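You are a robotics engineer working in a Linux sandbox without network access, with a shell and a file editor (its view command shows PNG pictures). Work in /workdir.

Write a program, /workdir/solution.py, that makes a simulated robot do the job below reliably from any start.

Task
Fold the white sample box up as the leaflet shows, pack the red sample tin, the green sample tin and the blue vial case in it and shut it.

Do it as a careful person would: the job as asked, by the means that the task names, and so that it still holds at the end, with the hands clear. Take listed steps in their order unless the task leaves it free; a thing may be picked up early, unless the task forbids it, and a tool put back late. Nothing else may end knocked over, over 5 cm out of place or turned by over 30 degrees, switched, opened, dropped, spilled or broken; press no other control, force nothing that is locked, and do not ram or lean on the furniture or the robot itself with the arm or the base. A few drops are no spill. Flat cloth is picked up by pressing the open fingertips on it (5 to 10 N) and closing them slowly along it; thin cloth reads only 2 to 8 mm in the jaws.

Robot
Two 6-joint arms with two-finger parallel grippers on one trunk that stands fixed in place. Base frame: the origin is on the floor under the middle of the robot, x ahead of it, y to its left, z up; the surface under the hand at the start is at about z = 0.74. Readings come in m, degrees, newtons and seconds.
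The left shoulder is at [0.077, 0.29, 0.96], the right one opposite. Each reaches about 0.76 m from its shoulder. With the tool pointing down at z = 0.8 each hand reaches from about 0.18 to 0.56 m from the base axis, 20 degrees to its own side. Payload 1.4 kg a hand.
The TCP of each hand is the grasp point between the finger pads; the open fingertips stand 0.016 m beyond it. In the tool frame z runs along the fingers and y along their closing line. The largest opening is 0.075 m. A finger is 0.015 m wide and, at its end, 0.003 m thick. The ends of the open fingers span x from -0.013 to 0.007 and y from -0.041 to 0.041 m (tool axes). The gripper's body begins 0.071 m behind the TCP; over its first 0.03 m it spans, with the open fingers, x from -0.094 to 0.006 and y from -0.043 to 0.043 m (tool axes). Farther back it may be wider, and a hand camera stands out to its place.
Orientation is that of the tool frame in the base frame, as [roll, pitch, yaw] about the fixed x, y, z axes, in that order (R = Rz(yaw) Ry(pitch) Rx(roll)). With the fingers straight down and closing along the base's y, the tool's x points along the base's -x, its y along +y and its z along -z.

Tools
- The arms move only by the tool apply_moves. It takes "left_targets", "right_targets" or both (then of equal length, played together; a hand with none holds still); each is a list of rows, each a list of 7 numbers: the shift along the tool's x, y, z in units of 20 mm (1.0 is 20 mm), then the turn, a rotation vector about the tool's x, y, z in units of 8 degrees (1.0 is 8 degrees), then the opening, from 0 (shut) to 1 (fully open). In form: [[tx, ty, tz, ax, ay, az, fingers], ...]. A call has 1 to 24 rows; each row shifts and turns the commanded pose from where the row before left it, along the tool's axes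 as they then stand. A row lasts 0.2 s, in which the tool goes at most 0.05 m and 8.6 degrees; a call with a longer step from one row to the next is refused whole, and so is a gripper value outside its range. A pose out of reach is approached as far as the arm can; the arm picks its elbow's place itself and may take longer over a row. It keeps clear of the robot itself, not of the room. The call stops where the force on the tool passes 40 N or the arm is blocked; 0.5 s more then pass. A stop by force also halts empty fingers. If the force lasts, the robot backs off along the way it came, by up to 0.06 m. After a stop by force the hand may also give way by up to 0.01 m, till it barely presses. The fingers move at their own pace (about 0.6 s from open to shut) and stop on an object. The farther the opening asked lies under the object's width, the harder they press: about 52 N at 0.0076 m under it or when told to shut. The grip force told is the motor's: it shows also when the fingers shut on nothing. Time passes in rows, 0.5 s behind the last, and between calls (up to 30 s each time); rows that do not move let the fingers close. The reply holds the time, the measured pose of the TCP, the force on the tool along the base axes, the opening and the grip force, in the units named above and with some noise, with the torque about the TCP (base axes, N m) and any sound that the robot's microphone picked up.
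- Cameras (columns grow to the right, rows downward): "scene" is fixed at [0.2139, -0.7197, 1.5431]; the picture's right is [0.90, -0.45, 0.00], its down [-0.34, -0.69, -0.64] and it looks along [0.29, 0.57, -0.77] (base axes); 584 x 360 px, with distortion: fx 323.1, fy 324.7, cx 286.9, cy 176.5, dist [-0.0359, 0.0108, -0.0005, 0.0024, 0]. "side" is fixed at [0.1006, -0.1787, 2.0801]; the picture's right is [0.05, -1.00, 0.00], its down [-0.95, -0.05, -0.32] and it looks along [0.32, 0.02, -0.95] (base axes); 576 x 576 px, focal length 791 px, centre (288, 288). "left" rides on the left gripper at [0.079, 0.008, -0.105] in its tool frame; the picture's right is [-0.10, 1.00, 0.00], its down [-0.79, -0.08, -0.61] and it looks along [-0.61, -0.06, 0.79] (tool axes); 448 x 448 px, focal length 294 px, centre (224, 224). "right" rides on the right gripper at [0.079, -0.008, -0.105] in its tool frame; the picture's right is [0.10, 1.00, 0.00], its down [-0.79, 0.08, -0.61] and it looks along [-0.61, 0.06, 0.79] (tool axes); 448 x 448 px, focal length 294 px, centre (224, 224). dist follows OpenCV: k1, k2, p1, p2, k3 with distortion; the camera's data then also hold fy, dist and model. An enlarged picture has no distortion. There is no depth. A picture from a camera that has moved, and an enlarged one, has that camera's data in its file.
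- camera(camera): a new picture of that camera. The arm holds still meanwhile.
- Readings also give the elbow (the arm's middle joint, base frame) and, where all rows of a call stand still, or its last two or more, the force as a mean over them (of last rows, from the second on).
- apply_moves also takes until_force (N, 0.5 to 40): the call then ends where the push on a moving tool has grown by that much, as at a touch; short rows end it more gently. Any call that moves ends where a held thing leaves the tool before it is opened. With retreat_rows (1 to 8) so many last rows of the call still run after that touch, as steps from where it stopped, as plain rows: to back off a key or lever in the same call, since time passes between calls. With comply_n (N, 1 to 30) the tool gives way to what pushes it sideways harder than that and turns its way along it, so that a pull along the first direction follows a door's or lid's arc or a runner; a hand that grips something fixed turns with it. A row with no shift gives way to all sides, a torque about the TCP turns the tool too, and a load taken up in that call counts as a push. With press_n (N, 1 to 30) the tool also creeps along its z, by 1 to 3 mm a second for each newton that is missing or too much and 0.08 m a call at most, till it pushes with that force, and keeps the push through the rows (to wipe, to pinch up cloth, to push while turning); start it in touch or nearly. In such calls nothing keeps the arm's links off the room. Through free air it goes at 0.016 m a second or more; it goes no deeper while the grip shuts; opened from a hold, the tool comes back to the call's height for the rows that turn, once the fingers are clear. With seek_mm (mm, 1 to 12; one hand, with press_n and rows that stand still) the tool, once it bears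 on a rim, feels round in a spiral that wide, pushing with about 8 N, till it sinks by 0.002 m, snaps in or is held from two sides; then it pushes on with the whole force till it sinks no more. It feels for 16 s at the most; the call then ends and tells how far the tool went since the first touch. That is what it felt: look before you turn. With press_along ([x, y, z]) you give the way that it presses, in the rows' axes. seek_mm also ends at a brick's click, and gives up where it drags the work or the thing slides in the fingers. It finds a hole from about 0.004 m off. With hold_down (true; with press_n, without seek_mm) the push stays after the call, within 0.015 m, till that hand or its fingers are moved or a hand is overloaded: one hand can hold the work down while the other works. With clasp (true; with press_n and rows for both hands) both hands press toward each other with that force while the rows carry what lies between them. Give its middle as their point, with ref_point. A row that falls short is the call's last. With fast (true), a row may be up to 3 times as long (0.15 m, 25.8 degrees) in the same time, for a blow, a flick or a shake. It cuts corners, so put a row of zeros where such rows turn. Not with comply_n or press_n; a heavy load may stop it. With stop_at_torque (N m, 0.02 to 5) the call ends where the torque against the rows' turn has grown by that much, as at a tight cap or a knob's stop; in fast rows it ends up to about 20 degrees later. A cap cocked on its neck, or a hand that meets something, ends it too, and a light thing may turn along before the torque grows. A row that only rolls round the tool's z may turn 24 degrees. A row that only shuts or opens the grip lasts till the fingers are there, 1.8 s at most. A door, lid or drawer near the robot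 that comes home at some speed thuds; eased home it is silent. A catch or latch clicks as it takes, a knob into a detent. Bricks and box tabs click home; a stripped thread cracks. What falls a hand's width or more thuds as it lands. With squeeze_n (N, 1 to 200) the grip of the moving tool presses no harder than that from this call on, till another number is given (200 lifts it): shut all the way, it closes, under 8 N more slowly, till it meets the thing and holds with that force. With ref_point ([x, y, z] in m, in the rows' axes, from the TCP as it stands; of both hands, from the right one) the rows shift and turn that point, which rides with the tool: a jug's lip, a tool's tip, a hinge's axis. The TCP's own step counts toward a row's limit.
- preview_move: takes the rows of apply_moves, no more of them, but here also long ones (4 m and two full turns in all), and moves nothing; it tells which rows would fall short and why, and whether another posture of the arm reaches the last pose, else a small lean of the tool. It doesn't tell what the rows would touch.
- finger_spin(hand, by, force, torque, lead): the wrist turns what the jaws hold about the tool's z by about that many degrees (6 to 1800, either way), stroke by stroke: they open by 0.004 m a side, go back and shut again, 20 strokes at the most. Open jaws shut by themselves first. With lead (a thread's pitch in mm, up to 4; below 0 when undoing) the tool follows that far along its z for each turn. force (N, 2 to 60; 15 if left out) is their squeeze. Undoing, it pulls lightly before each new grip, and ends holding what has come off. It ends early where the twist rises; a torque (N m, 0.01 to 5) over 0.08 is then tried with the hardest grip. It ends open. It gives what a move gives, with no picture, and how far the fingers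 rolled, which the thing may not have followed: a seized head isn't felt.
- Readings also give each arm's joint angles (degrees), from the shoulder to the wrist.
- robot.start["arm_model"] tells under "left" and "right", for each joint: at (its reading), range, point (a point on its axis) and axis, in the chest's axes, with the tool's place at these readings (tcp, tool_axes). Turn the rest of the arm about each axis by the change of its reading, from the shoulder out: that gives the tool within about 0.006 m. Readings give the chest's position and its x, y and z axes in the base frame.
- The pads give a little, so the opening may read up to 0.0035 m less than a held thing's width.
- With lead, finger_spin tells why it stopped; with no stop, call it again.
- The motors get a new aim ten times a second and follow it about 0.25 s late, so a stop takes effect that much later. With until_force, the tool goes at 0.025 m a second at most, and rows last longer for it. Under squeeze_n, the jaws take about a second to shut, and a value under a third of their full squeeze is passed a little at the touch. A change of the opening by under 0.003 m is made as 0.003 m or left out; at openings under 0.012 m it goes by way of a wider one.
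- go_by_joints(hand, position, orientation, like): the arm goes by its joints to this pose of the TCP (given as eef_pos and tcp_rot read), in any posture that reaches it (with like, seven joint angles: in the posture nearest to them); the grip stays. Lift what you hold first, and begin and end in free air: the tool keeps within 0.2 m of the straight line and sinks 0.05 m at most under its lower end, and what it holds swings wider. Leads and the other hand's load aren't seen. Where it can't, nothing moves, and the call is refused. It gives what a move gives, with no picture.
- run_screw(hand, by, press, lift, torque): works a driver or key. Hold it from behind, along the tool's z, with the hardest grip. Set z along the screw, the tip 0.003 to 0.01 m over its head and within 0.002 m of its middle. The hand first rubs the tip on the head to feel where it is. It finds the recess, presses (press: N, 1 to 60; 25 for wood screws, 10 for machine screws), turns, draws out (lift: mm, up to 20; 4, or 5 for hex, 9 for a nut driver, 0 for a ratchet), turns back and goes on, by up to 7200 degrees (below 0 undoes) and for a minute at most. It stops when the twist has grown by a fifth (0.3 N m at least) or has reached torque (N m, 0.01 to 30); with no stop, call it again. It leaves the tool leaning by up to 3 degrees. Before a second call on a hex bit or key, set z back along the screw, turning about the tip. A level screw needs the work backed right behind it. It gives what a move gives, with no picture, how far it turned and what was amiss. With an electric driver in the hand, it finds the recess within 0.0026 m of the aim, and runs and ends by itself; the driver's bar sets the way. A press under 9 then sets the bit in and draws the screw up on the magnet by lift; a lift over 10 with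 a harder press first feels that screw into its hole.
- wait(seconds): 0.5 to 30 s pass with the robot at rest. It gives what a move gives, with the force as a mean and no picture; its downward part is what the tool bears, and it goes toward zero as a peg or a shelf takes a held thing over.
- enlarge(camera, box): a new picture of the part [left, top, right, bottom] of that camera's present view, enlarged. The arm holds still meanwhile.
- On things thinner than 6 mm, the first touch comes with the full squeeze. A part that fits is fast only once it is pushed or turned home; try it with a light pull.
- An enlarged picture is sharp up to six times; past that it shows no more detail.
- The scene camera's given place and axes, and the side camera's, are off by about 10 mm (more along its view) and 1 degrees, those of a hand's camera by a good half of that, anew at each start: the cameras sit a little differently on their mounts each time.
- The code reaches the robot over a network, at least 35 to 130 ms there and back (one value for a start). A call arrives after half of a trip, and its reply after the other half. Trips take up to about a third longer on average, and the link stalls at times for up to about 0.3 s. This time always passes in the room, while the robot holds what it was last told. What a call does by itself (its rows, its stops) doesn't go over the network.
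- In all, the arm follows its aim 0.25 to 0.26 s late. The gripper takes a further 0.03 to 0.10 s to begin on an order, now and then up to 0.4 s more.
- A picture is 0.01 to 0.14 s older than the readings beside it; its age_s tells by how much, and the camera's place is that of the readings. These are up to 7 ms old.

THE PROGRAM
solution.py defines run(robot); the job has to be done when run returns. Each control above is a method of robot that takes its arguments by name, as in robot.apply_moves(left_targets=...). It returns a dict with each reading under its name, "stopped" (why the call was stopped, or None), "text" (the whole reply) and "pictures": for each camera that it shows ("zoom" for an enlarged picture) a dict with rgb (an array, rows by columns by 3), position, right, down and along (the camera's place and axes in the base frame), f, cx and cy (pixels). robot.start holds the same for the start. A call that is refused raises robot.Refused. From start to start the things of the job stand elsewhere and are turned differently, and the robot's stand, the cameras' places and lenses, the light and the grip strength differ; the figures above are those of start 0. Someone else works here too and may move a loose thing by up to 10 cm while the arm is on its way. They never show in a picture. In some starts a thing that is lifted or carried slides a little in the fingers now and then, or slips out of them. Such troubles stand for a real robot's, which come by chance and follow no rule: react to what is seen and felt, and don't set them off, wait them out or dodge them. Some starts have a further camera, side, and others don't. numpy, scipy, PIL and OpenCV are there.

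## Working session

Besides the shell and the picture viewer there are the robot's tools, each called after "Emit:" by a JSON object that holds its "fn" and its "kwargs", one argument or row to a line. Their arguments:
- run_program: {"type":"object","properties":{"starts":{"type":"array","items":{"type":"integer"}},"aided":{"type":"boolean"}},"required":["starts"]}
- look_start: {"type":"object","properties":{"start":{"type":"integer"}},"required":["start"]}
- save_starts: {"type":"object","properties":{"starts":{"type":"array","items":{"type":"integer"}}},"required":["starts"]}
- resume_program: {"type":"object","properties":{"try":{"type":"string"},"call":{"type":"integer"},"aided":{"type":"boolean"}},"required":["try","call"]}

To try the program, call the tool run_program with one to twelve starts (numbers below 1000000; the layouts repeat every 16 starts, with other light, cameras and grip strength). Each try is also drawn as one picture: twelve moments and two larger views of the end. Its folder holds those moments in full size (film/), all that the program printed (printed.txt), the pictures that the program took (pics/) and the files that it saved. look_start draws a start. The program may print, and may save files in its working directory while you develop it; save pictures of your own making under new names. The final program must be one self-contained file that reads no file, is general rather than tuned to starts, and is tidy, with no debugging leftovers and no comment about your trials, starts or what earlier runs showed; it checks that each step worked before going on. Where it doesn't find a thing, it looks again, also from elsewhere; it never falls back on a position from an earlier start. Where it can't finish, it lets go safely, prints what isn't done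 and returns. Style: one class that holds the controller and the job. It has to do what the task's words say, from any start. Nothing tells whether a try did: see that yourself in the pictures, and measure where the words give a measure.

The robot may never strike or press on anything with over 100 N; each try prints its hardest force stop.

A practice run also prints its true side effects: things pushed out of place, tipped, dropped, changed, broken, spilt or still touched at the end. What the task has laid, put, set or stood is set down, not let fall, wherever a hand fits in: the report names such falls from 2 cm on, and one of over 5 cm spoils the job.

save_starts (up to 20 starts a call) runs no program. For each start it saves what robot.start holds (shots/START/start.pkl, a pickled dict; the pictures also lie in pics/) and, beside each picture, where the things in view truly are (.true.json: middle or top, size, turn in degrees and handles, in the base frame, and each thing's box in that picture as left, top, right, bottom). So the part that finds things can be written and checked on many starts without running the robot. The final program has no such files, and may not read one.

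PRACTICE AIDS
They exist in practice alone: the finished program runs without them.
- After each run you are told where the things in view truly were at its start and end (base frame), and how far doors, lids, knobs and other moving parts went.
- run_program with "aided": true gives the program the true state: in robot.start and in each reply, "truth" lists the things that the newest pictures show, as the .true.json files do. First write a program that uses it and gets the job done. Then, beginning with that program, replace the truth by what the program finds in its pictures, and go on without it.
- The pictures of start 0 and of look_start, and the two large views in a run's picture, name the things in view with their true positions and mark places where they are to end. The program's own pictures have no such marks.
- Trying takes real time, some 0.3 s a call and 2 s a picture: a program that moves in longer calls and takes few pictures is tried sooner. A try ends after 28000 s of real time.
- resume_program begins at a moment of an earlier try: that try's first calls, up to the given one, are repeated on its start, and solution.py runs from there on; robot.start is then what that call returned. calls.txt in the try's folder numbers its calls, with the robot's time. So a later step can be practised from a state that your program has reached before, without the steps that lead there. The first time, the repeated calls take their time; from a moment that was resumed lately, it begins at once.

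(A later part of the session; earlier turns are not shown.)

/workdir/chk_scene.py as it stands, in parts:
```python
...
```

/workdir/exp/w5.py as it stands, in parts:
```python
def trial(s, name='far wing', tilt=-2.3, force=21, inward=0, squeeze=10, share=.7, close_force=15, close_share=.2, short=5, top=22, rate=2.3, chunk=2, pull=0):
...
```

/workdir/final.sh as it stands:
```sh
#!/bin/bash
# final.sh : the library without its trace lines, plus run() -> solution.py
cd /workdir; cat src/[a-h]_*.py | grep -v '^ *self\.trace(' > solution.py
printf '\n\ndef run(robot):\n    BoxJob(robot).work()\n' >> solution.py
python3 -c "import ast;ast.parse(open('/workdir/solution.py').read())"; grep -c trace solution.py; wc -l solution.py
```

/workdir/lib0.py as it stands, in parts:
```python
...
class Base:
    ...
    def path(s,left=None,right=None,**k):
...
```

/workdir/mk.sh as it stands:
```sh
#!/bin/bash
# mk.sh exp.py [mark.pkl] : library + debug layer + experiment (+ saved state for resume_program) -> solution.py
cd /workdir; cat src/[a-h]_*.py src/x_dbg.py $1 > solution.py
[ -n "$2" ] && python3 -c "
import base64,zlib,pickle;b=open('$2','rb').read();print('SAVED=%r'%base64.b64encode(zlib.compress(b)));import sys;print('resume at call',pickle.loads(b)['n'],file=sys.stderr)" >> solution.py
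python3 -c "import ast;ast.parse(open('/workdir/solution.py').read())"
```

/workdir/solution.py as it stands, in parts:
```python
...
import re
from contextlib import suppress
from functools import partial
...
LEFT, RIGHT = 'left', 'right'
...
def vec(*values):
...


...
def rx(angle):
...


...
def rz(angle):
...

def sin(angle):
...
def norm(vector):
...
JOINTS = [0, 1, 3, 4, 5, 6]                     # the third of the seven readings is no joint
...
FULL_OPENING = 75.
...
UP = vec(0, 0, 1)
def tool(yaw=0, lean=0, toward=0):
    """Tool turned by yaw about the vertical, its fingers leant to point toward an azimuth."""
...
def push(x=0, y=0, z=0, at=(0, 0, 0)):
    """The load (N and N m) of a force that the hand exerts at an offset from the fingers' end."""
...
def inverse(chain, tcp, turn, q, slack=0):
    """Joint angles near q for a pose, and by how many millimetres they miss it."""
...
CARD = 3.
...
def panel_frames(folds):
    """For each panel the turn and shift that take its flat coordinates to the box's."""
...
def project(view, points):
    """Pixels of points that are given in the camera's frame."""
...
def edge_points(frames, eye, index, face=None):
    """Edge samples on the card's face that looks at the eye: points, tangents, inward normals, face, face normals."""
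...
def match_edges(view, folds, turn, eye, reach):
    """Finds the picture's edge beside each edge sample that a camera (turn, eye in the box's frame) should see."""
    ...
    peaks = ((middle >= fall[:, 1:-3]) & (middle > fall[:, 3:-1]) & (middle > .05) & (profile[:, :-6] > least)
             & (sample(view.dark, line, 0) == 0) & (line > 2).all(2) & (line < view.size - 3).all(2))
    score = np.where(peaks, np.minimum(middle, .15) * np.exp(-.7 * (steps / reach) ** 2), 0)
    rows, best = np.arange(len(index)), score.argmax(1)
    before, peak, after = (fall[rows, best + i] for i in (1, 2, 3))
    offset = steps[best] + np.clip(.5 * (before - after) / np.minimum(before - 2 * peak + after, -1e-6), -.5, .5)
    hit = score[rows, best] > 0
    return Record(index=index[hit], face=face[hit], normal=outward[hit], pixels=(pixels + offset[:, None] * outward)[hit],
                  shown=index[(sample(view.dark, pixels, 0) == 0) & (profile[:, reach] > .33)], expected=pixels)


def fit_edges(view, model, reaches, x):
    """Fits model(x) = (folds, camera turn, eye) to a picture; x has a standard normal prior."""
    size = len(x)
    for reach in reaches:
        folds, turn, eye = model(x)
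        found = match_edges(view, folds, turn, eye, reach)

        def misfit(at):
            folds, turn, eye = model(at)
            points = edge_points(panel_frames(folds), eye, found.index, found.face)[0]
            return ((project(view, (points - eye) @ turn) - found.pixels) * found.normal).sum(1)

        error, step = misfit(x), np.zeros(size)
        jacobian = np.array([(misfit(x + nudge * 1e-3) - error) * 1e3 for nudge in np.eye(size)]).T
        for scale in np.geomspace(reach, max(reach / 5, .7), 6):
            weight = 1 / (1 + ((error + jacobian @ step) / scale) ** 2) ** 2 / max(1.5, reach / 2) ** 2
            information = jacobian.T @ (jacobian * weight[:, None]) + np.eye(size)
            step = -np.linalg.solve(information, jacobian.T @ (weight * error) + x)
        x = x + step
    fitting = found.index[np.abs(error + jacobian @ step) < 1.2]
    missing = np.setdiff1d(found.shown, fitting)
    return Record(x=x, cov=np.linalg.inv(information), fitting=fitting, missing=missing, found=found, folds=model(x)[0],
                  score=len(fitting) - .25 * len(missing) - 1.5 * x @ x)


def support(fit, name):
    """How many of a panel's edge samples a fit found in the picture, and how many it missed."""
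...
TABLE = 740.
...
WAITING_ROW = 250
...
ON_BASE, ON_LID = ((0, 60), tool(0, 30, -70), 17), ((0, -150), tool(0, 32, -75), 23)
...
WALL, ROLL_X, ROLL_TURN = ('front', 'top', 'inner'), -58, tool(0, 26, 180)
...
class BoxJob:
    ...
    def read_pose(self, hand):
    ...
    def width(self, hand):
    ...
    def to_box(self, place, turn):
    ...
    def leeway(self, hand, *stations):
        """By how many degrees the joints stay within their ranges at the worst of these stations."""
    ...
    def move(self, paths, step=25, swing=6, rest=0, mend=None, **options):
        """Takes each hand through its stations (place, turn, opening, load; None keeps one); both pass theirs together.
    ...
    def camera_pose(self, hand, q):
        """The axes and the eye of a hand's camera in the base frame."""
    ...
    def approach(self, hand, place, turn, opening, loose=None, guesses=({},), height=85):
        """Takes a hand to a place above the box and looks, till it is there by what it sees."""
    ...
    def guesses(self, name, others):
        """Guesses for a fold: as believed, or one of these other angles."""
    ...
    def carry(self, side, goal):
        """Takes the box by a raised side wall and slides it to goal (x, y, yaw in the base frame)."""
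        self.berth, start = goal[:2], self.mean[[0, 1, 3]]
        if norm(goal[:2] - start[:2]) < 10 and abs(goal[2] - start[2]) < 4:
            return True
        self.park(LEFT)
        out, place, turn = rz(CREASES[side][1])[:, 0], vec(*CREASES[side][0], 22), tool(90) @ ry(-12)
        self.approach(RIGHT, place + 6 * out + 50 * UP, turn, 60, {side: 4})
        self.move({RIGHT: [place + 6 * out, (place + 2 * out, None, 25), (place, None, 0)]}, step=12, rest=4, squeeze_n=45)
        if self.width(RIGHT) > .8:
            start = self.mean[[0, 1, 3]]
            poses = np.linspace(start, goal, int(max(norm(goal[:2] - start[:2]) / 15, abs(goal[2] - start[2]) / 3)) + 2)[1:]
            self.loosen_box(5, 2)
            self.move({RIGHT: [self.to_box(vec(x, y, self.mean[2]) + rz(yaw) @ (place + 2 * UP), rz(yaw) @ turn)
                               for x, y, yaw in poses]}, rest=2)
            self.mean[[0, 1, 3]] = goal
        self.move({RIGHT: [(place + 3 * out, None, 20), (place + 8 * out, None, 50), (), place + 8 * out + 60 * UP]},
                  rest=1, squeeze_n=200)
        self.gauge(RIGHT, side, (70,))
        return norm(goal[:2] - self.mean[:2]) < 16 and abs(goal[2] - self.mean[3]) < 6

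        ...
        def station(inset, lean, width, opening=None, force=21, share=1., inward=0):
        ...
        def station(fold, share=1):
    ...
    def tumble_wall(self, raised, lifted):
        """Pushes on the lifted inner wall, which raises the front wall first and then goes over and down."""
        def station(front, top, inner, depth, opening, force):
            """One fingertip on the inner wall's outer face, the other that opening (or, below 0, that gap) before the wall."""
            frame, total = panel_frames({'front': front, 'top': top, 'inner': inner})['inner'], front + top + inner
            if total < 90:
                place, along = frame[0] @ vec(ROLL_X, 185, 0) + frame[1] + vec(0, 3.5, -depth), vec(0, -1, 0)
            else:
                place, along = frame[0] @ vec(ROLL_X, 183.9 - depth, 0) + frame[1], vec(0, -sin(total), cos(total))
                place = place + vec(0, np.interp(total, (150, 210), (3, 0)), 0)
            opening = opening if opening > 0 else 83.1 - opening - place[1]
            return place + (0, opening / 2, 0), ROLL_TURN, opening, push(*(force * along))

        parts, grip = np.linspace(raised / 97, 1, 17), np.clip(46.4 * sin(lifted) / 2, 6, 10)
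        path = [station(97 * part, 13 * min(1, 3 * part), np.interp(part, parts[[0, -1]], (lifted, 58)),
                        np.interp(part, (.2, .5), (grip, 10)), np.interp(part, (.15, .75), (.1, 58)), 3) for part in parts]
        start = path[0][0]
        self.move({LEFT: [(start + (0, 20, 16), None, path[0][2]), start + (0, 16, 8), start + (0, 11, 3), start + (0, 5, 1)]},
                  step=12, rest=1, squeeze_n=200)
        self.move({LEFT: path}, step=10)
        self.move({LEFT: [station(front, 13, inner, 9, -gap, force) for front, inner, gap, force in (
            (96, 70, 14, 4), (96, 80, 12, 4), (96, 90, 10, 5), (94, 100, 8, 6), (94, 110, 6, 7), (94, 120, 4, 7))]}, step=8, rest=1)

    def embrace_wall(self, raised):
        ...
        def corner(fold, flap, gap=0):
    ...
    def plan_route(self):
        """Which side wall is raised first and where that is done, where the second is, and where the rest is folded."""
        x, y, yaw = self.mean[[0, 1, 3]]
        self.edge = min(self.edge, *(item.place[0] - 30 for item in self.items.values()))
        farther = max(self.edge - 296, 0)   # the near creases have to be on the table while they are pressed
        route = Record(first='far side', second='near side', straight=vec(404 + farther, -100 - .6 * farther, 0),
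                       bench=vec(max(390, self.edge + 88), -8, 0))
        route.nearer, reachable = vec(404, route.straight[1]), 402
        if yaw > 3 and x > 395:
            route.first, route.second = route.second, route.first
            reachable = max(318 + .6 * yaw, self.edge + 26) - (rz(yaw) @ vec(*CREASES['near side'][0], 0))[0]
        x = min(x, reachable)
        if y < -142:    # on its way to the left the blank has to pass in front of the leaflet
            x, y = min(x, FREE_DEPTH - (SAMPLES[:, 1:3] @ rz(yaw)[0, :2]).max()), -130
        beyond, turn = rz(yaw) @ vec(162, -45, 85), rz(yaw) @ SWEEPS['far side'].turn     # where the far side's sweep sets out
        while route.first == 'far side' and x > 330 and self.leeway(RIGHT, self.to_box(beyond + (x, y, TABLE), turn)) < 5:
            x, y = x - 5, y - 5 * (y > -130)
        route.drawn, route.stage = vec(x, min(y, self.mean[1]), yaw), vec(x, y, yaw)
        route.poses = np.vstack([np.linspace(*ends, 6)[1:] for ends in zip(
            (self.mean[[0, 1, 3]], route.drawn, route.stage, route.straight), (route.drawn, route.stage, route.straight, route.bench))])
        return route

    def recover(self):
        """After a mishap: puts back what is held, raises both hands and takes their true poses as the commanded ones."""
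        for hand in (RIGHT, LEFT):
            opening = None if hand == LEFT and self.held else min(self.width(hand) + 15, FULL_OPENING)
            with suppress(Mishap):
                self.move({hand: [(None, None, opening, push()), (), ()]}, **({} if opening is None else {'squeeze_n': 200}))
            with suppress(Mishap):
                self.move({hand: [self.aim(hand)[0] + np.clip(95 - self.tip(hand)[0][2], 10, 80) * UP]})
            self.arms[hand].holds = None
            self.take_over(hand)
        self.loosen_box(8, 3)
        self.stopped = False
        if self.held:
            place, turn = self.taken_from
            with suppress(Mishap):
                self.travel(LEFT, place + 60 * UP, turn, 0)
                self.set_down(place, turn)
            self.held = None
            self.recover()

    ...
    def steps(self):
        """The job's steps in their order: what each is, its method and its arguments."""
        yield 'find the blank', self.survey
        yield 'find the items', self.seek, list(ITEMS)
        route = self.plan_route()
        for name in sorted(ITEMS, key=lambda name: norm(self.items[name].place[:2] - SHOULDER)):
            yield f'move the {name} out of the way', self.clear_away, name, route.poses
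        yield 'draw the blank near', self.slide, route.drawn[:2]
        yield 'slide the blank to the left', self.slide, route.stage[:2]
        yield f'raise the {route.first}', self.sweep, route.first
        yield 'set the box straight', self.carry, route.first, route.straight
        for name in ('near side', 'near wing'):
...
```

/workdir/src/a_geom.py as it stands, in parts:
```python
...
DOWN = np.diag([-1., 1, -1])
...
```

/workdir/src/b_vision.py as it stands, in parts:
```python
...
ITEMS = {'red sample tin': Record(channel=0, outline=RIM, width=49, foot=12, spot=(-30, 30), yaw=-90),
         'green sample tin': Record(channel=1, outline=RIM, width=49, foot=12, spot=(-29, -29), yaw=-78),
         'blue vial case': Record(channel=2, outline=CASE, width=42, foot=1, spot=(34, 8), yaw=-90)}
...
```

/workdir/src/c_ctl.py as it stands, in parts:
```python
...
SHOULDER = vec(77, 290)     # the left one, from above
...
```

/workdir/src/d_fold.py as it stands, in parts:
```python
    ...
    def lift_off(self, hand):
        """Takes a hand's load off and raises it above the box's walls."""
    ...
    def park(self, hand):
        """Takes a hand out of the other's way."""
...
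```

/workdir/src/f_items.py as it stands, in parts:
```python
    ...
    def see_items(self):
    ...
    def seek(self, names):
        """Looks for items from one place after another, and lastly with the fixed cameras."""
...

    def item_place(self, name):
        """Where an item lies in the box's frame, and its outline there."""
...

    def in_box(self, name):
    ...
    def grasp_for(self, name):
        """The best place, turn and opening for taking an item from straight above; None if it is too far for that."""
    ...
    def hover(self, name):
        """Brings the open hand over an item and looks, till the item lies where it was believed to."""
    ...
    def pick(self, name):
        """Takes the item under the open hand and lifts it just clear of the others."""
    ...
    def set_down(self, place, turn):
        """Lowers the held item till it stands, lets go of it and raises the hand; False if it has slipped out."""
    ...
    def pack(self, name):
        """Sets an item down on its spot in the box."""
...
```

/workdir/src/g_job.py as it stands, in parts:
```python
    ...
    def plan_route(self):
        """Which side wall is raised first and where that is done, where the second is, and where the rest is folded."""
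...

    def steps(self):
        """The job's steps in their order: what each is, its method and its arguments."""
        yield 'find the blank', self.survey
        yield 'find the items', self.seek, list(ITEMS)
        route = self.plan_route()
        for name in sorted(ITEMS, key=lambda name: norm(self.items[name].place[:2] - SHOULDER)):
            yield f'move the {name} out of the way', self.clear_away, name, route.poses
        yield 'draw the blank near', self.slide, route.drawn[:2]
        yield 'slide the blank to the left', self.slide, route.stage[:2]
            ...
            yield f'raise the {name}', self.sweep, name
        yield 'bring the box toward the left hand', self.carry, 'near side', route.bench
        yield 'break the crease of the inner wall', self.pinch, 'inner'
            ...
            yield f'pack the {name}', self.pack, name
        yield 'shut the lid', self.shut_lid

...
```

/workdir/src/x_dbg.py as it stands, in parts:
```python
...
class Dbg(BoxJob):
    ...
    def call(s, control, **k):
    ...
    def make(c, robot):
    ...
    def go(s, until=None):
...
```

```bash
cd /workdir && mkdir -p old/v088 && cp src/*.py old/v088/ && cp solution.py old/v088/final.txt && cat > wrap.py <<'EOF'
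import tokenize, io, glob, ast
W = 120
def once(s, skip):
    lines = s.split('\n'); toks = list(tokenize.generate_tokens(io.StringIO(s).readline))
    for n, l in enumerate(lines, 1):
        if len(l) <= W or l in skip: continue
        com = [t for t in toks if t.type == tokenize.COMMENT and t.start[0] == n]
        if com and l[:com[0].start[1]].strip():
            text = com[0].string[2:]; ind = l[:len(l) - len(l.lstrip())]
            lines[n - 1:n] = [ind + '# ' + text[0].upper() + text[1:] + '.', l[:com[0].start[1]].rstrip()]
            return '\n'.join(lines)
        stack, c, prev, fs = [], [], None, 0
        for t in toks:
            if t.type == tokenize.FSTRING_START: fs += 1
            if t.start[0] == n and stack and prev and prev.end[0] == n and not fs - (t.type == tokenize.FSTRING_START):
                kind = 0 if t.string == 'for' else .3 if prev.string == ',' else .5 if t.string in ('if', 'and', 'or') else .9 if t.string in ('+', '-', '&') and l[t.end[1]] == ' ' else None
                rest = len(l) - t.start[1] + stack[-1]
                if kind is not None and prev.end[1] <= W and rest <= W: c.append((len(stack) + kind + abs(prev.end[1] - 100) / 120, t.start[1], stack[-1]))
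            if t.type == tokenize.FSTRING_END: fs -= 1
            if t.type == tokenize.OP and t.string in '([{': stack.append(t.end[1])
            if t.type == tokenize.OP and t.string in ')]}': stack.pop()
            if t.start[0] > n: break
            prev = t
        if not c or min(c)[2] > 72: skip.add(l); continue
        _, at, col = min(c); lines[n - 1:n] = [l[:at].rstrip(), ' ' * col + l[at:]]
        return '\n'.join(lines)
for f in sorted(glob.glob('src/[a-h]_*.py')):
    s = open(f).read(); skip = set(); head = '' if f[4] in 'abc' else 'class A:\n'; s = head + s; before = ast.dump(ast.parse(s))
    while (r := once(s, skip)): s = r
    assert ast.dump(ast.parse(s)) == before
    open(f, 'w').write(s[len(head):])
    for l in skip: print('SKIP', f[4], l)
EOF
python3 wrap.py; diff -r old/v088 src | grep '^>' | cut -c3-
```

```text
SKIP b     """An open fingertip and the way in which the hand's camera sees it, in the tool's frame; None unless it stands out."""
SKIP b     slopes *= (cv2.erode(shown.astype(np.uint8), np.ones((7, 7))) / np.hypot(np.linalg.norm(slopes, axis=2), .12))[..., None]
SKIP c                 merit = trial.score - 3 * (guess is not guesses[0]) - .5 * sum(support(trial, name)[1] for name in guess)
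SKIP d         """Squeezes the rolled wall, which stands between the left hand's fingers, and presses it down till its tabs click."""
SKIP d             """One fingertip on the inner wall's outer face, the other that opening (or, below 0, that gap) before the wall."""
SKIP d         """Slides the box toward goal (x, y in the base frame) under the right hand's open fingertips, which slip a little."""
SKIP e         """Measures how the back wall and the lid stand: as believed, or as in one of the guesses. True if the box is shut."""
SKIP e             return place - (3 + gap + 20 * sin(max(53 - angle, 0))) * inward, tool(0, 50, 80), 0, push(*(force * inward))
SKIP e         """The right hand's open jaws bring the lid over till one fingertip is on it and the other behind the back wall."""
SKIP e         """The left hand takes the lid's front corner between its fingertips, bends the flap in and leads it into the box."""
SKIP g         """After a mishap: puts back what is held, raises both hands and takes their true poses as the commanded ones."""
SKIP g             (self.mean[[0, 1, 3]], route.drawn, route.stage, route.straight), (route.drawn, route.stage, route.straight, route.bench))])
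    corners = {('top', 1): 'inner', ('top', 3): 'top', ('lid', 0): 'far wing', ('lid', 2): 'near wing',
               ('lid', 3): 'flap'}
    patch = sample(view.rgb.astype(np.float32).mean(2),
                   pixel + grid[None, :, None] * across + grid[:, None, None] * down, 3)
    # What lies behind the tip may be the darker part of the patch.
    for light in np.percentile(patch[:200], (50, 25, 8)):
        fingers = [i for i in range(1, count) if 0 < stats[i, 1] < len(grid) - 56
                   and stats[i, 1] + stats[i, 3] == len(grid)]
            ray = mount.turn @ np.r_[(pixel + (grid[0] + column / 4) * across + grid[top] * down
                                      - view.centre) / view.focal, 1]
    return Record(index=index[hit], face=face[hit], normal=outward[hit],
                  pixels=(pixels + offset[:, None] * outward)[hit],
    return cv2.remap(cv2.GaussianBlur(view.rgb.astype(np.float32), (0, 0), .7), pixels.astype(np.float32),
                     None, 1), shown
        np.add.at(pattern, tuple(np.round(points[outer, 1:3] @ turn.T / CELL + half).astype(int).T),
                  points[outer, 5:7] @ turn.T)
    lines = [np.clip(rows + np.round(tilt * offsets[..., 1] / CELL).astype(int), 0, rows[-1])
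             for tilt in np.linspace(-.04, .04, 9)]
            fit = least_squares(lambda x: np.r_[((outline(x) @ ways.T).max(0) - reach) * scale,
                                                x[2] / 2.5, (x[3] - yaw) / 100],
SWEEPS = {name: Record(**dict(zip(('spot', 'turn', 'opening', 'offset', 'lean', 'peak', 'extra', 'least', 'holder'),
                                  way)))
                                     seen_at=chain.at, mount=None, tips=[None, None], eye=None,
                                     opening=FULL_OPENING, holds=None)
        return inverse(self.arms[hand].chain, *self.read_pose(hand), vec(*self.state[hand + '_joint angles'])[JOINTS],
                       5)[0]
            least = min(least, (q - arm.chain.range[0]).min(), (arm.chain.range[1] - q).min(),
                        q[2] / 2 - 14, 40 - 40 * miss)
            reply = self.call('apply_moves', **{hand + '_targets': rows[hand][first:first + 24] for hand in rows},
                              **options)
                pressing = {hand: [self.aim(hand)]
                            for hand, arm in self.arms.items() if hand not in rows and arm.load.any()}
                return heard + self.move({hand: path[done + 1:] for hand, path in paths.items()},
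                                         step, swing, rest, mend, **options)
            count = max(int(max(.1, norm(goal[0] - start[0]) / step, norm(turn) / swing,
                                norm(goal[3][:3] - start[3][:3]) / 5) - .02) + 1
            arm.tips = [find_tip(view, arm.mount, self.width(hand), side) or known
                        for side, known in zip((-1, 1), arm.tips)]
                trial = fit_edges(view, partial(model, {**self.folds, **guess}), (*reaches, 5, 3, 3),
                                  np.r_[x, np.zeros(len(loose))])
            # The right forearm lies over the left wrist.
            if hand == LEFT and other[2] > 65 and norm((other - place)[:2]) < 150:
            self.move({hand: [(self.aim(hand)[0] + 30 * UP, None, None, push()), (place, turn, FULL_OPENING)]},
                      step=40, swing=8.3)
            self.move({RIGHT: [(None, None, None, push(*(6 * along[:2]), -14)), spot + shift / traction + 4 * along]},
                      step=14, rest=1)
        self.move({RIGHT: [place + 6 * out, (place + 2 * out, None, 25), (place, None, 0)]}, step=12,
                  rest=4, squeeze_n=45)
            poses = np.linspace(start, goal,
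                                int(max(norm(goal[:2] - start[:2]) / 15, abs(goal[2] - start[2]) / 3)) + 2)[1:]
        for roll, skew in [(54, 0), (50, 0),
                           *sorted(product(range(34, 48, 2), (0, 8, 16, 24)), key=lambda way: way[1] - 1.1 * way[0])]:
                self.move({hand: [station(inset, part, span, span - 8, inward=tug)
                                  for part in np.linspace(tilt, roll, 25)[1:]]})
            self.move({hand: [free, free[0] + 16 * UP, (down[0] + 60 * UP, down[1], FULL_OPENING)]},
                      step=30, swing=8, rest=1)
        self.move({RIGHT: [start + 22 * out + 20 * UP, start + 18 * out + 11 * UP, start + 15 * out + 7 * UP]},
                  step=12, rest=1)
        self.move({RIGHT: [start + 12 * out + 4 * UP, start + 8 * out + 2 * UP, start + 4 * out + UP]},
                  step=12, rest=1, mend=.6)
        self.move({RIGHT: [*(station(fold, 0) for fold in np.linspace(peak, back, 7)), above,
                           above - way.opening * out]},
        self.move({hand: [(None, None, 25), (), place + 32 * UP, (place + (0, 45 * along, 55), None, 50)]},
                  rest=1, squeeze_n=200)
            self.approach(LEFT, vec(ROLL_X, 165, 105), ROLL_TURN, 0, dict.fromkeys(WALL, 4),
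                          [dict(zip(WALL, folds)) for folds in (
                (51, 24, 72), (53, 6, 72), (53, 6, 50), (53, 6, 32), (28, 4, 24), (4, 2, 18),
                                                                (88, 52, 122), (88, 15, 105))], 105)
                        np.interp(part, (.2, .5), (grip, 10)), np.interp(part, (.15, .75), (.1, 58)), 3)
                for part in parts]
        self.move({LEFT: [(start + (0, 20, 16), None, path[0][2]), start + (0, 16, 8), start + (0, 11, 3),
                          start + (0, 5, 1)]},
            (96, 70, 14, 4), (96, 80, 12, 4), (96, 90, 10, 5), (94, 100, 8, 6), (94, 110, 6, 7), (94, 120, 4, 7))]},
                  step=8, rest=1)
            return (vec(ROLL_X, 81.6, CARD / 2) + 28 * along - CARD / 2 * inward + opening / 2 * span,
                    rx(-tilt) @ ROLL_TURN, opening,
        self.move({LEFT: [(start[0] + rx(raised) @ (0, away, -gap), *start[1:3])
                          for away, gap in ((60, 12), (25, 12), (6, 8), (0, 3))]},
            heard += self.move({LEFT: [(vec(ROLL_X, 76, height), ROLL_TURN, 13, push(z=-force, at=(110, 0, 35)))]},
                               step=6, rest=2)
            return place + CARD / 2 * inward, tool(0, 90 - fold - back,
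                                                   90), opening, push(*(force * rx(-back) @ vec(0, -3, 1)))
        self.move({RIGHT: [start[0] + (0, -35, 5), start,
                           *(station(angle, .8) for angle in np.linspace(rest, 120, 18))]})
        self.move({LEFT: [stop(0, 15), stop(0, 5), stop(0)],
                   RIGHT: [start[0] + (0, -40, 15), start[0] + (0, -15, 0), start]}, rest=1)
        for way in ([(fold, lid, 1.5) for fold in np.linspace(back, 90, 8)],
                    [(90, fold, 2) for fold in np.linspace(lid, 62, 8)]):
            return (upper + span / 2 - gap * down, tool(0, max(np.degrees(np.arctan2(-span[2], span[1])), -6), -90),
                    norm(span),
        self.move({LEFT: [self.aim(LEFT)[0] + 30 * UP, (first[0] + (0, 10, 20), *first[1:3]), first,
                          corner(lid, rest, 7)]},
            self.move({LEFT: stations,
                       RIGHT: [(None, None, None, backing + push(y=-station[3][1])) for station in stations]},
        self.move({LEFT: [(vec(0, 58, height), tool(0), 36, push(z=-force))
                          for height, force in ((66, 1), (59, 2), (53, 3), (51, 6))]},
        return min((-cv2.pointPolygonTest(outline, tuple(map(float, point[:2])), True) for outline in outlines
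                    for point in points),
        return place, next((turn for turn in turns if self.leeway(LEFT, (place, turn), (place + 65 * UP, turn)) > 5),
                           turns[-1]), 0
        return max((vec(x, y) for x in np.arange(max(self.edge + 14 + radius, 280), 600, 8)
                    for y in range(WAITING_ROW, 120, -15)
        return min(-cv2.pointPolygonTest(room, tuple(map(float, (point - pose[:2]) @ rz(pose[2])[:2, :2])), True)
                   for pose in poses)
        # The farther out, the softer the arm.
        force = 10 * min(510 / norm(self.items[name].place[:2] - SHOULDER), 1) ** 2
        self.move({LEFT: [(place + 45 * UP, turn, opening), place + 25 * UP, *landing(place, push(z=-3))]},
                  step=12, rest=1)
        for hand, shoulder, spot, lean in ((RIGHT, SHOULDER * (1, -1), (-20, -40, 90), 0),
                                           (LEFT, SHOULDER, (-30, 130, 120), 25)):
        # Where the far side's sweep sets out.
        beyond, turn = rz(yaw) @ vec(162, -45, 85), rz(yaw) @ SWEEPS['far side'].turn
        while route.first == 'far side' and x > 330 and self.leeway(RIGHT,
                                                                    self.to_box(beyond + (x, y, TABLE), turn)) < 5:
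                self.move({hand: [(None, None, opening, push()), (), ()]},
                          **({} if opening is None else {'squeeze_n': 200}))
```

```bash
cd /workdir && cat > fix1.py <<'EOF'
def sub(k, a, b):
    import glob
    f = glob.glob(f'src/{k}_*.py')[0]; s = open(f).read(); assert s.count(a) == 1, (f, a, s.count(a)); open(f, 'w').write(s.replace(a, b))
sub('a', """    corners = {('top', 1): 'inner', ('top', 3): 'top', ('lid', 0): 'far wing', ('lid', 2): 'near wing',
               ('lid', 3): 'flap'}""", """    corners = {('top', 1): 'inner', ('top', 3): 'top',
               ('lid', 0): 'far wing', ('lid', 2): 'near wing', ('lid', 3): 'flap'}""")
sub('b', "An open fingertip and the way in which the hand's camera sees it, in the tool's frame; None unless it stands out.",
    "An open fingertip and the hand camera's ray to it, in the tool's frame; None unless it stands out.")
sub('b', """        fingers = [i for i in range(1, count) if 0 < stats[i, 1] < len(grid) - 56
                   and stats[i, 1] + stats[i, 3] == len(grid)]""", """        fingers = [i for i in range(1, count)
                   if 0 < stats[i, 1] < len(grid) - 56 and stats[i, 1] + stats[i, 3] == len(grid)]""")
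sub('b', """            ray = mount.turn @ np.r_[(pixel + (grid[0] + column / 4) * across + grid[top] * down
                                      - view.centre) / view.focal, 1]""", """            seen = pixel + (grid[0] + column / 4) * across + grid[top] * down
            ray = mount.turn @ np.r_[(seen - view.centre) / view.focal, 1]""")
sub('b', """    return Record(index=index[hit], face=face[hit], normal=outward[hit],
                  pixels=(pixels + offset[:, None] * outward)[hit],
""", """    return Record(index=index[hit], face=face[hit], normal=outward[hit],
                  pixels=(pixels + offset[:, None] * outward)[hit], expected=pixels,
""")
sub('b', "(profile[:, reach] > .33)], expected=pixels)", "(profile[:, reach] > .33)])")
sub('b', """    return cv2.remap(cv2.GaussianBlur(view.rgb.astype(np.float32), (0, 0), .7), pixels.astype(np.float32),
                     None, 1), shown""", """    colours = cv2.GaussianBlur(view.rgb.astype(np.float32), (0, 0), .7)
    return cv2.remap(colours, pixels.astype(np.float32), None, cv2.INTER_LINEAR), shown""")
sub('b', "    slopes *= (cv2.erode(shown.astype(np.uint8), np.ones((7, 7))) / np.hypot(", "    shown = cv2.erode(shown.astype(np.uint8), np.ones((7, 7)))\n    slopes *= (shown / np.hypot(")
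sub('b', """            fit = least_squares(lambda x: np.r_[((outline(x) @ ways.T).max(0) - reach) * scale,
                                                x[2] / 2.5, (x[3] - yaw) / 100],
                                start + (0, 0, 0, yaw), max_nfev=25)""", """            fit = least_squares(
                lambda x: np.r_[((outline(x) @ ways.T).max(0) - reach) * scale, x[2] / 2.5, (x[3] - yaw) / 100],
                start + (0, 0, 0, yaw), max_nfev=25)""")
sub('c', """SWEEPS = {name: Record(**dict(zip(('spot', 'turn', 'opening', 'offset', 'lean', 'peak', 'extra', 'least', 'holder'),
                                  way)))
          for name, *way in (('near side', (-86.5, -40), tool(85, 8, 0), 70, 1, 0, 154, 9, 85, ON_BASE),
                             ('far side', (86.5, -45), tool(0, 18, 50), 0, 8, 20, 160, 9, 85, ON_BASE),
                             ('near wing', (-82.3, -215), tool(85, 17, 60), 70, 1, 0, 161, 0, 92, ON_LID),
                             ('far wing', (82.3, -205), tool(0, 18, 50), 0, 8, 20, 160, 0, 92, ON_LID),
                             ('flap', (0, -283.2), tool(0, 10, 90), 0, 3, 0, 116, 0, 58, ON_LID))}
""", """Sweep = namedtuple('Sweep', 'spot turn opening offset lean peak extra least holder')
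SWEEPS = {'near side': Sweep((-86.5, -40), tool(85, 8, 0), 70, 1, 0, 154, 9, 85, ON_BASE),
          'far side': Sweep((86.5, -45), tool(0, 18, 50), 0, 8, 20, 160, 9, 85, ON_BASE),
          'near wing': Sweep((-82.3, -215), tool(85, 17, 60), 70, 1, 0, 161, 0, 92, ON_LID),
          'far wing': Sweep((82.3, -205), tool(0, 18, 50), 0, 8, 20, 160, 0, 92, ON_LID),
          'flap': Sweep((0, -283.2), tool(0, 10, 90), 0, 3, 0, 116, 0, 58, ON_LID)}
""")
sub('a', "from contextlib import suppress", "from collections import namedtuple\nfrom contextlib import suppress")
sub('c', """        return inverse(self.arms[hand].chain, *self.read_pose(hand), vec(*self.state[hand + '_joint angles'])[JOINTS],
                       5)[0]""", """        angles = vec(*self.state[hand + '_joint angles'])[JOINTS]
        return inverse(self.arms[hand].chain, *self.read_pose(hand), angles, 5)[0]""")
sub('c', """            reply = self.call('apply_moves', **{hand + '_targets': rows[hand][first:first + 24] for hand in rows},
                              **options)""", """            targets = {hand + '_targets': rows[hand][first:first + 24] for hand in rows}
            reply = self.call('apply_moves', **targets, **options)""")
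sub('c', """                trial = fit_edges(view, partial(model, {**self.folds, **guess}), (*reaches, 5, 3, 3),
                                  np.r_[x, np.zeros(len(loose))])
                merit = trial.score - 3 * (guess is not guesses[0]) - .5 * sum(support(trial, name)[1] for name in guess)
                if merit > best:
                    fit, best = trial, merit""", """                found = fit_edges(view, partial(model, {**self.folds, **guess}), (*reaches, 5, 3, 3),
                                  np.r_[x, np.zeros(len(loose))])
                missed = sum(support(found, name)[1] for name in guess)
                merit = found.score - 3 * (guess is not guesses[0]) - .5 * missed
                if merit > best:
                    fit, best = found, merit""")
sub('d', "Squeezes the rolled wall, which stands between the left hand's fingers, and presses it down till its tabs click.",
    "Squeezes the rolled wall between the left hand's fingers and presses it down till its tabs click.")
sub('d', "One fingertip on the inner wall's outer face, the other that opening (or, below 0, that gap) before the wall.",
    "One fingertip on the inner wall; a negative opening is the other's gap to the front wall.")
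sub('d', "Slides the box toward goal (x, y in the base frame) under the right hand's open fingertips, which slip a little.",
    "Slides the box to goal (x, y in the base frame) under the right hand's fingertips, which slip a little.")
sub('d', """(place, None, 0)]}, step=12,
                  rest=4, squeeze_n=45)""", """(place, None, 0)]},
                  step=12, rest=4, squeeze_n=45)""")
sub('d', """            poses = np.linspace(start, goal,
                                int(max(norm(goal[:2] - start[:2]) / 15, abs(goal[2] - start[2]) / 3)) + 2)[1:]
""", """            count = int(max(norm(goal[:2] - start[:2]) / 15, abs(goal[2] - start[2]) / 3)) + 2
""")
sub('d', "for x, y, yaw in poses]}, rest=2)", "for x, y, yaw in np.linspace(start, goal, count)[1:]]}, rest=2)")
sub('d', """        for roll, skew in [(54, 0), (50, 0),
                           *sorted(product(range(34, 48, 2), (0, 8, 16, 24)), key=lambda way: way[1] - 1.1 * way[0])]:
""", """        lesser = sorted(product(range(34, 48, 2), (0, 8, 16, 24)), key=lambda way: way[1] - 1.1 * way[0])
        for roll, skew in [(54, 0), (50, 0), *lesser]:
""")
sub('d', """        self.move({RIGHT: [*(station(fold, 0) for fold in np.linspace(peak, back, 7)), above,
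                           above - way.opening * out]},
                  step=15, rest=1)""", """        easing = [station(fold, 0) for fold in np.linspace(peak, back, 7)]
        self.move({RIGHT: [*easing, above, above - way.opening * out]}, step=15, rest=1)""")
sub('d', """            self.approach(LEFT, vec(ROLL_X, 165, 105), ROLL_TURN, 0, dict.fromkeys(WALL, 4),
                          [dict(zip(WALL, folds)) for folds in (
                (51, 24, 72), (53, 6, 72), (53, 6, 50), (53, 6, 32), (28, 4, 24), (4, 2, 18),
                                                                (88, 52, 122), (88, 15, 105))], 105)""",
"""            guesses = [dict(zip(WALL, folds)) for folds in ((51, 24, 72), (53, 6, 72), (53, 6, 50), (53, 6, 32),
                                                            (28, 4, 24), (4, 2, 18), (88, 52, 122), (88, 15, 105))]
            self.approach(LEFT, vec(ROLL_X, 165, 105), ROLL_TURN, 0, dict.fromkeys(WALL, 4), guesses, 105)""")
sub('d', """        self.move({LEFT: [(start + (0, 20, 16), None, path[0][2]), start + (0, 16, 8), start + (0, 11, 3),
                          start + (0, 5, 1)]},
                  step=12, rest=1, squeeze_n=200)""", """        self.move({LEFT: [(start + (0, gap, height), None, path[0][2])
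                          for gap, height in ((20, 16), (16, 8), (11, 3), (5, 1))]}, step=12, rest=1, squeeze_n=200)""")
sub('d', """        self.move({LEFT: [station(front, 13, inner, 9, -gap, force) for front, inner, gap, force in (
            (96, 70, 14, 4), (96, 80, 12, 4), (96, 90, 10, 5), (94, 100, 8, 6), (94, 110, 6, 7), (94, 120, 4, 7))]},
                  step=8, rest=1)""", """        down = (96, 70, 14, 4), (96, 80, 12, 4), (96, 90, 10, 5), (94, 100, 8, 6), (94, 110, 6, 7), (94, 120, 4, 7)
        self.move({LEFT: [station(front, 13, inner, 9, -gap, force) for front, inner, gap, force in down]},
                  step=8, rest=1)""")
sub('e', "Measures how the back wall and the lid stand: as believed, or as in one of the guesses. True if the box is shut.",
    "Measures how the back wall and the lid stand (as believed or as guessed); True if the box is shut.")
sub('e', "The right hand's open jaws bring the lid over till one fingertip is on it and the other behind the back wall.",
    "The right hand brings the lid over till one fingertip is on it and the other behind the back wall.")
sub('e', "The left hand takes the lid's front corner between its fingertips, bends the flap in and leads it into the box.",
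    "The left hand spans the lid's front corner, bends the flap in and leads it into the box.")
sub('e', """            return place - (3 + gap + 20 * sin(max(53 - angle, 0))) * inward, tool(0, 50, 80), 0, push(*(force * inward))""",
"""            offset = 3 + gap + 20 * sin(max(53 - angle, 0))
            return place - offset * inward, tool(0, 50, 80), 0, push(*(force * inward))""")
sub('e', """            return place + CARD / 2 * inward, tool(0, 90 - fold - back,
                                                   90), opening, push(*(force * rx(-back) @ vec(0, -3, 1)))""",
"""            pull = push(*(force * rx(-back) @ vec(0, -3, 1)))
            return place + CARD / 2 * inward, tool(0, 90 - fold - back, 90), opening, pull""")
sub('e', """            return (upper + span / 2 - gap * down, tool(0, max(np.degrees(np.arctan2(-span[2], span[1])), -6), -90),
                    norm(span),
""", """            lean = max(np.degrees(np.arctan2(-span[2], span[1])), -6)
            return (upper + span / 2 - gap * down, tool(0, lean, -90), norm(span),
""")
sub('e', """                          corner(lid, rest, 7)]},
                  step=15, rest=1)""", """                          corner(lid, rest, 7)]}, step=15, rest=1)""")
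sub('e', """            self.move({LEFT: stations,
                       RIGHT: [(None, None, None, backing + push(y=-station[3][1])) for station in stations]},
                      step=8, rest=1)""", """            counter = [(None, None, None, backing + push(y=-station[3][1])) for station in stations]
            self.move({LEFT: stations, RIGHT: counter}, step=8, rest=1)""")
sub('e', """(53, 3), (51, 6))]},
                  step=8, rest=1)""", """(53, 3), (51, 6))]}, step=8, rest=1)""")
sub('f', """        return min((-cv2.pointPolygonTest(outline, tuple(map(float, point[:2])), True) for outline in outlines
                    for point in points),
                   default=99)""", """        return min((-cv2.pointPolygonTest(outline, tuple(map(float, point[:2])), True)
                    for outline in outlines for point in points), default=99)""")
sub('f', """        return place, next((turn for turn in turns if self.leeway(LEFT, (place, turn), (place + 65 * UP, turn)) > 5),
                           turns[-1]), 0""", """        reached = (turn for turn in turns if self.leeway(LEFT, (place, turn), (place + 65 * UP, turn)) > 5)
        return place, next(reached, turns[-1]), 0""")
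sub('f', """                    for y in range(WAITING_ROW, 120, -15)
                    if norm(""", """                    for y in range(WAITING_ROW, 120, -15) if norm(""")
sub('g', "After a mishap: puts back what is held, raises both hands and takes their true poses as the commanded ones.",
    "Puts back what is held, raises both hands and takes their present poses as the commanded ones.")
sub('g', """        route.poses = np.vstack([np.linspace(*ends, 6)[1:] for ends in zip(
            (self.mean[[0, 1, 3]], route.drawn, route.stage, route.straight), (route.drawn, route.stage, route.straight, route.bench))])""",
"""        stops = self.mean[[0, 1, 3]], route.drawn, route.stage, route.straight, route.bench
        route.poses = np.vstack([np.linspace(*ends, 6)[1:] for ends in zip(stops, stops[1:])])""")
sub('g', """        # Where the far side's sweep sets out.
        beyond, turn = rz(yaw) @ vec(162, -45, 85), rz(yaw) @ SWEEPS['far side'].turn
        while route.first == 'far side' and x > 330 and self.leeway(RIGHT,
                                                                    self.to_box(beyond + (x, y, TABLE), turn)) < 5:
            x, y = x - 5, y - 5 * (y > -130)
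""", """        if route.first == 'far side':   # the right hand has to reach beyond it
            beyond, turn = rz(yaw) @ vec(162, -45, 85), rz(yaw) @ SWEEPS['far side'].turn
            while x > 330 and self.leeway(RIGHT, self.to_box(beyond + (x, y, TABLE), turn)) < 5:
                x, y = x - 5, y - 5 * (y > -130)
""")
sub('g', """            opening = None if hand == LEFT and self.held else min(self.width(hand) + 15, FULL_OPENING)
            with suppress(Mishap):
                self.move({hand: [(None, None, opening, push()), (), ()]},
                          **({} if opening is None else {'squeeze_n': 200}))
""", """            with suppress(Mishap):
                if hand == LEFT and self.held:
                    self.move({hand: [(None, None, None, push()), (), ()]})
                else:
                    opening = min(self.width(hand) + 15, FULL_OPENING)
                    self.move({hand: [(None, None, opening, push()), (), ()]}, squeeze_n=200)
""")
sub('g', "yield 'slide the blank to the left'", "yield 'slide the blank along the table'")
EOF
python3 fix1.py && ./final.sh; awk 'length>120' solution.py; grep -n "expected" solution.py src/x_dbg.py | cut -c1-150
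```

```text
1
1732 solution.py
solution.py:354:                  pixels=(pixels + offset[:, None] * outward)[hit], expected=pixels,
src/x_dbg.py:61:        for pts, col, r in ((f.found.expected, (0, 0, 255), 6), (f.found.pixels, (0, 255, 0), 4)):
```

```bash
cd /workdir && cat > fix2.py <<'EOF'
exec(open('fix1.py').read().split("sub('a'")[0])
sub('b', "[hit], expected=pixels,", "[hit],")
sub('b', "missing=missing, found=found, folds", "missing=missing, folds")
sub('x', "        for pts, col, r in ((f.found.expected, (0, 0, 255), 6), (f.found.pixels, (0, 255, 0), 4)):",
"""        T, E = s.camera_pose(h, s.arms[h].seen_at); E, T = s.to_box(E, T); m = match_edges(f.view, f.folds, T, E, 3)
        for pts, col, r in ((project(f.view, (edge_points(panel_frames(f.folds), E, m.shown)[0]-E)@T), (0, 0, 255), 6), (m.pixels, (0, 255, 0), 4)):""")
EOF
python3 fix2.py && ./final.sh && python3 - <<'EOF'
import ast
s = open('/workdir/solution.py').read(); t = ast.parse(s)
loaded = {n.attr for n in ast.walk(t) if isinstance(n, ast.Attribute) and isinstance(n.ctx, ast.Load)}
fields = {k.arg for n in ast.walk(t) if isinstance(n, ast.Call) and getattr(n.func, 'id', '') == 'Record' for k in n.keywords} | {n.attr for n in ast.walk(t) if isinstance(n, ast.Attribute) and isinstance(n.ctx, ast.Store)}
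print('unused fields', fields - loaded)
import builtins
names = {n.id for n in ast.walk(t) if isinstance(n, ast.Name) and isinstance(n.ctx, ast.Store)} | {n.name for n in ast.walk(t) if isinstance(n, (ast.FunctionDef, ast.ClassDef, ast.ExceptHandler))} | {a.arg for n in ast.walk(t) if isinstance(n, ast.arguments) for a in n.args + n.kwonlyargs + [x for x in (n.vararg, n.kwarg) if x]} | {(a.asname or a.name) for n in ast.walk(t) if isinstance(n, (ast.Import, ast.ImportFrom)) for a in n.names} | set(dir(builtins))
print('undefined', {n.id for n in ast.walk(t) if isinstance(n, ast.Name)} - names)
EOF
python3 dry2.py 0 1; python3 dry2.py 8 9; python3 chk_scene.py 2>/dev/null | head -3; grep -n "#" solution.py | grep -v "# ----" | cut -c1-170 | sed 's/^\([0-9]*\):.*#/\1 #/'
```

```text
1
1732 solution.py
unused fields {None}
undefined set()
0 312 [ 475. -336.  -29.] [646. 270.] [572. 208.] [550. 278.] ok
8 312 [ 530. -245.   17.] [665.  93.] [512.  87.] [395. 123.] 
  draw the blank near True low -3 ('R6', ([  0., -20.,  85.])) gap 567 wx 393
0 | side 0.71 [ 5  7 -1] edge 319 | scene 0.92 [13 11  0] edge 319
1 | side 0.86 [3 8 0] edge 281 | scene 0.91 [-33   4   2] edge 281
2 | side 0.79 [-8  7 -1] edge 312 | scene 0.74 [32 23  0] edge 316
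64 # the third of the seven readings is no joint
65 # of the arm's weight, N m
66 # lag of each joint by friction, degrees
67 # and what each further N m adds to it
68 # of each joint's servo, N m a degree
69 # the fingers' end, from the TCP
180 # The panels that are lifted from the table: where on the crease, which way they lie from it and how far, and the
181 # slant of the hand that brings one fingertip down to the table while the other stands on the card.
271 # What lies behind the tip may be the darker part of the patch.
333 # such a panel may be in the shade, and darker than what lies behind it
405 # Each item's colour channel, outline, width in the jaws and lowest coloured height; then its spot in the box,
406 # and the hand's yaw there, which keeps the gripper's body clear of the lid's wings.
494 # Each arm's error in the joints, true less read, as five terms a joint: zero offset, flex, drag by friction,
495 # play, and a rest that fades with the posture. The estimate holds the box's x, y, z and yaw before them.
500 # a command much farther from the hand than this counts as a blocked arm
501 # with the elbow straighter than this, the hand drifts from its readings for seconds after a move
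505 # the folds at which the back wall may stay once the lid has been lifted
506 # from here the left camera sees the whole box with its lid
507 # the left one, from above
508 # From where the left camera seeks the items (base frame), and the row in which they wait while the box is folded.
511 # the leaflet stands beyond this x
512 # The room that the flat blank and the fingers at its edges take up.
514 # The ways to pinch a flat panel: the tilt added to its slant, and how far inside the crease the inner fingertip ends.
516 # Where the left hand holds the card down, how it is turned, and its force.
518 # How each lifted panel is swept: at which spot of its crease, with what turn and opening of the tool, how far the
519 # pushing fingertip stays from the card, the lean that the tool adds, the fold to reach, the force added for the ears,
520 # the fold to keep, and how the card is held meanwhile.
527 # The panels of the double front wall, and where along it and with what turn the left hand rolls it.
638 # at a joint's limit the tool's turn gives way, not its place
700 # The robot also stops where a panel of the box passes out from between the fingers.
759 # a wide turn has to go the way that the joints can
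809 # shadows are as dark as the fingers
831 # How the tool's pose about its TCP, as seen from the box, changes with the estimate.
903 # The right forearm lies over the left wrist.
985 # at the far panels the arm has no force to spare for a tug
994 # A lean along the crease can spare the wrist, but it weakens the bite.
1074 # the panel doesn't show edge on, so open jaws then go inward
1120 # the ear is looked at from beside it, since it doesn't show edge on
1129 # the wall has been rolled before, and has sprung back or stuck
1191 # The gripper's body now lies over the middle of the ridge and presses it down.
1322 # One fingertip comes to rest on the front wall's ridge, so the other leaves the lid flush with it.
1468 # The farther out, the softer the arm.
1548 # more of the box shows from over its front wall
1596 # the near creases have to be on the table while they are pressed
1604 # on its way to the left the blank has to pass in front of the leaflet
1606 # the right hand has to reach beyond it
```

```bash
cd /workdir && for f in runs/08[478]_start*/dbg.txt; do grep " items " $f | tail -1 | sed -E 's/y[0-9]+ //g; s/T\[[^]]*\]//g' | cut -c1-130; done
```

```text
353 items r [357.7  27.4   0.2] m0.3 ; g [357.4 -34.7  -6.7] m1.1 ; b [423.6   5.4  -5.4] m0.6 ;
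403 items r [379.9  12.6   1.1] m0.4 ; g [379.7 -47.   -6.3] m0.9 ; b [442.5 -11.6  -5.2] m0.7 ;
401 items r [355.1   9.9   0.2] m0.4 ; g [350.2 -52.3  -5.8] m1.2 ; b [419.6 -12.1  -6. ] m0.7 ;
453 items r [361.9  17.2   1.7] m0.4 ; g [358.4 -45.5  -6.8] m1.0 ; b [425.2  -6.7  -6.8] m0.9 ;
34 items r [381.1 250.8  -0.6] m0.2 ; g [322.7 251.3   0. ] m6.9 ;
358 items r [380.5  12.8   1.7] m0.4 ; g [373.2 -49.2  -7.2] m1.1 ; b [440.2 -13.   -6.3] m0.9 ;
362 items r [380.9  12.4   2. ] m0.4 ; b [447.  -10.8  -5.5] m0.7 ;
500 items r [350.6  19.2   1.7] m0.3 ; g [344.1 -45.6  -7.3] m1.2 ; b [411.1  -3.9  -6.7] m0.9 ;
377 items r [357.7  11.    2. ] m0.4 ; g [356.3 -49.9  -8.6] m1.2 ; b [422.8  -9.6  -7.1] m0.9 ;
399 items r [356.3  17.9   1.4] m0.4 ; g [353.6 -46.8  -7. ] m1.1 ; b [420.1  -3.3  -6.2] m1.0 ;
381 items r [357.3  19.2   1.7] m0.4 ; g [356.2 -43.   -7.8] m1.1 ; b [419.2   1.3  -6. ] m0.7 ;
364 items r [356.8  21.3  -0. ] m0.4 ; g [355.1 -39.6  -7.1] m1.2 ; b [422.7  -1.1  -7.3] m0.7 ;
382 items r [354.7  18.1   0.6] m0.4 ; g [355.  -43.5  -5.1] m1.1 ; b [420.8  -0.8  -5.7] m0.7 ;
348 items r [360.5  22.1   1.1] m0.4 ; g [358.4 -41.1  -6.2] m1.0 ; b [424.7  -1.1  -6.6] m0.8 ;
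412 items r [357.3  23.2   0.3] m0.4 ; g [355.1 -37.9  -7.6] m1.1 ; b [419.8   0.7  -6.9] m0.7 ;
345 items r [360.   16.3   1.3] m0.3 ; g [355.3 -47.5  -6.4] m1.1 ; b [423.2 -10.   -5.4] m0.8 ;
433 items r [365.   -1.8   1.1] m0.4 ; g [368.2 -59.7  -6.1] m1.1 ; b [432.1 -20.   -3.9] m0.7 ;
407 items r [377.3  20.7   1.9] m0.4 ; g [374.9 -42.7  -7. ] m0.9 ; b [438.9  -7.3  -6.7] m0.8 ;
362 items r [365.1  16.5   1.9] m0.4 ; g [365.  -44.8  -8. ] m1.2 ; b [428.9  -5.2  -6.8] m0.8 ;
384 items r [354.7  16.4   1.5] m0.4 ; g [353.3 -45.5  -7.4] m1.1 ; b [416.6  -3.6  -5.8] m0.8 ;
```

```bash
cd /workdir && cat > fix3.py <<'EOF'
exec(open('fix1.py').read().split("sub('a'")[0])
sub('f', '''    def item_place(self, name):''', '''    def review(self):
        """Looks where the items lie now, since they may have been moved."""
        self.park(RIGHT)
        self.lift_off(LEFT)
        return self.seek(list(ITEMS))

    def item_place(self, name):''')
open('src/f_items.py', 'a').write('''
    def check_contents(self):
        """Sees that all items lie in the box, and packs anew any that doesn't."""
        seen = self.see_items()
        unseen = [name for name in ITEMS if name not in seen]
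        if unseen and not self.seek(unseen):
            return False
        return all(self.in_box(name) or self.pack(name) for name in ITEMS)
''')
sub('g', '''        yield 'find the items', self.seek, list(ITEMS)
        route = self.plan_route()
        for name in sorted(ITEMS, key=lambda name: norm(self.items[name].place[:2] - SHOULDER)):
            yield f'move the {name} out of the way', self.clear_away, name, route.poses
''', '''        yield 'find the items', self.review
        route = self.plan_route()
        yield from self.clearing(route.poses)
''')
sub('g', '''    def steps(self):''', '''    def clearing(self, poses):
        """The steps that take the items out of the way of the box at these poses, the nearest first."""
        for name in sorted(ITEMS, key=lambda name: norm(self.items[name].place[:2] - SHOULDER)):
            yield f'move the {name} out of the way', self.clear_away, name, poses

    def steps(self):''')
sub('g', '''        yield 'bring the box toward''', '''        yield 'find the items again', self.review
        yield from self.clearing(np.linspace(route.straight, route.bench, 6))
        yield 'bring the box toward''')
sub('g', '''        yield 'shut the lid', self.shut_lid''', '''        yield 'see that all is in the box', self.check_contents
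        yield 'shut the lid', self.shut_lid''')
EOF
python3 fix3.py && cat > exp/x1.py <<'EOF'

def run(robot):
    s = Dbg.make(robot)
    s.go(until=17)
    print(s.todo[0][1])
    name = ['red sample tin', 'blue vial case'][s.mean[0] * 0 + 1 > 0 and int(s.items['red sample tin'].place[0] > 500)]
    s.park(RIGHT); s.lift_off(LEFT); s.hover(name)
    if s.grasp_for(name) is not None and s.pick(name):
        goal, turn = s.to_box(vec(370, 150, s.mean[2] + 1), DOWN)
        old = s.items[name].place.copy()
        s.move({LEFT: [(goal + 28 * UP, turn)]}, rest=1); s.set_down(goal, turn); s.items[name].place = old; print('planted', name)
    s.go(until=s.todo[-2][0])
    see = s.see_items
    def once():
        s.see_items = see; r = see(); r.pop('green sample tin', None); return r
    s.see_items = once; print(s.check_contents()); del s.see_items
    s.go()
EOF
./mk.sh exp/x1.py; python3 dry2.py 0 1
```

```text
0 312 [ 475. -336.  -29.] [646. 270.] [572. 208.] [550. 278.] ok
```

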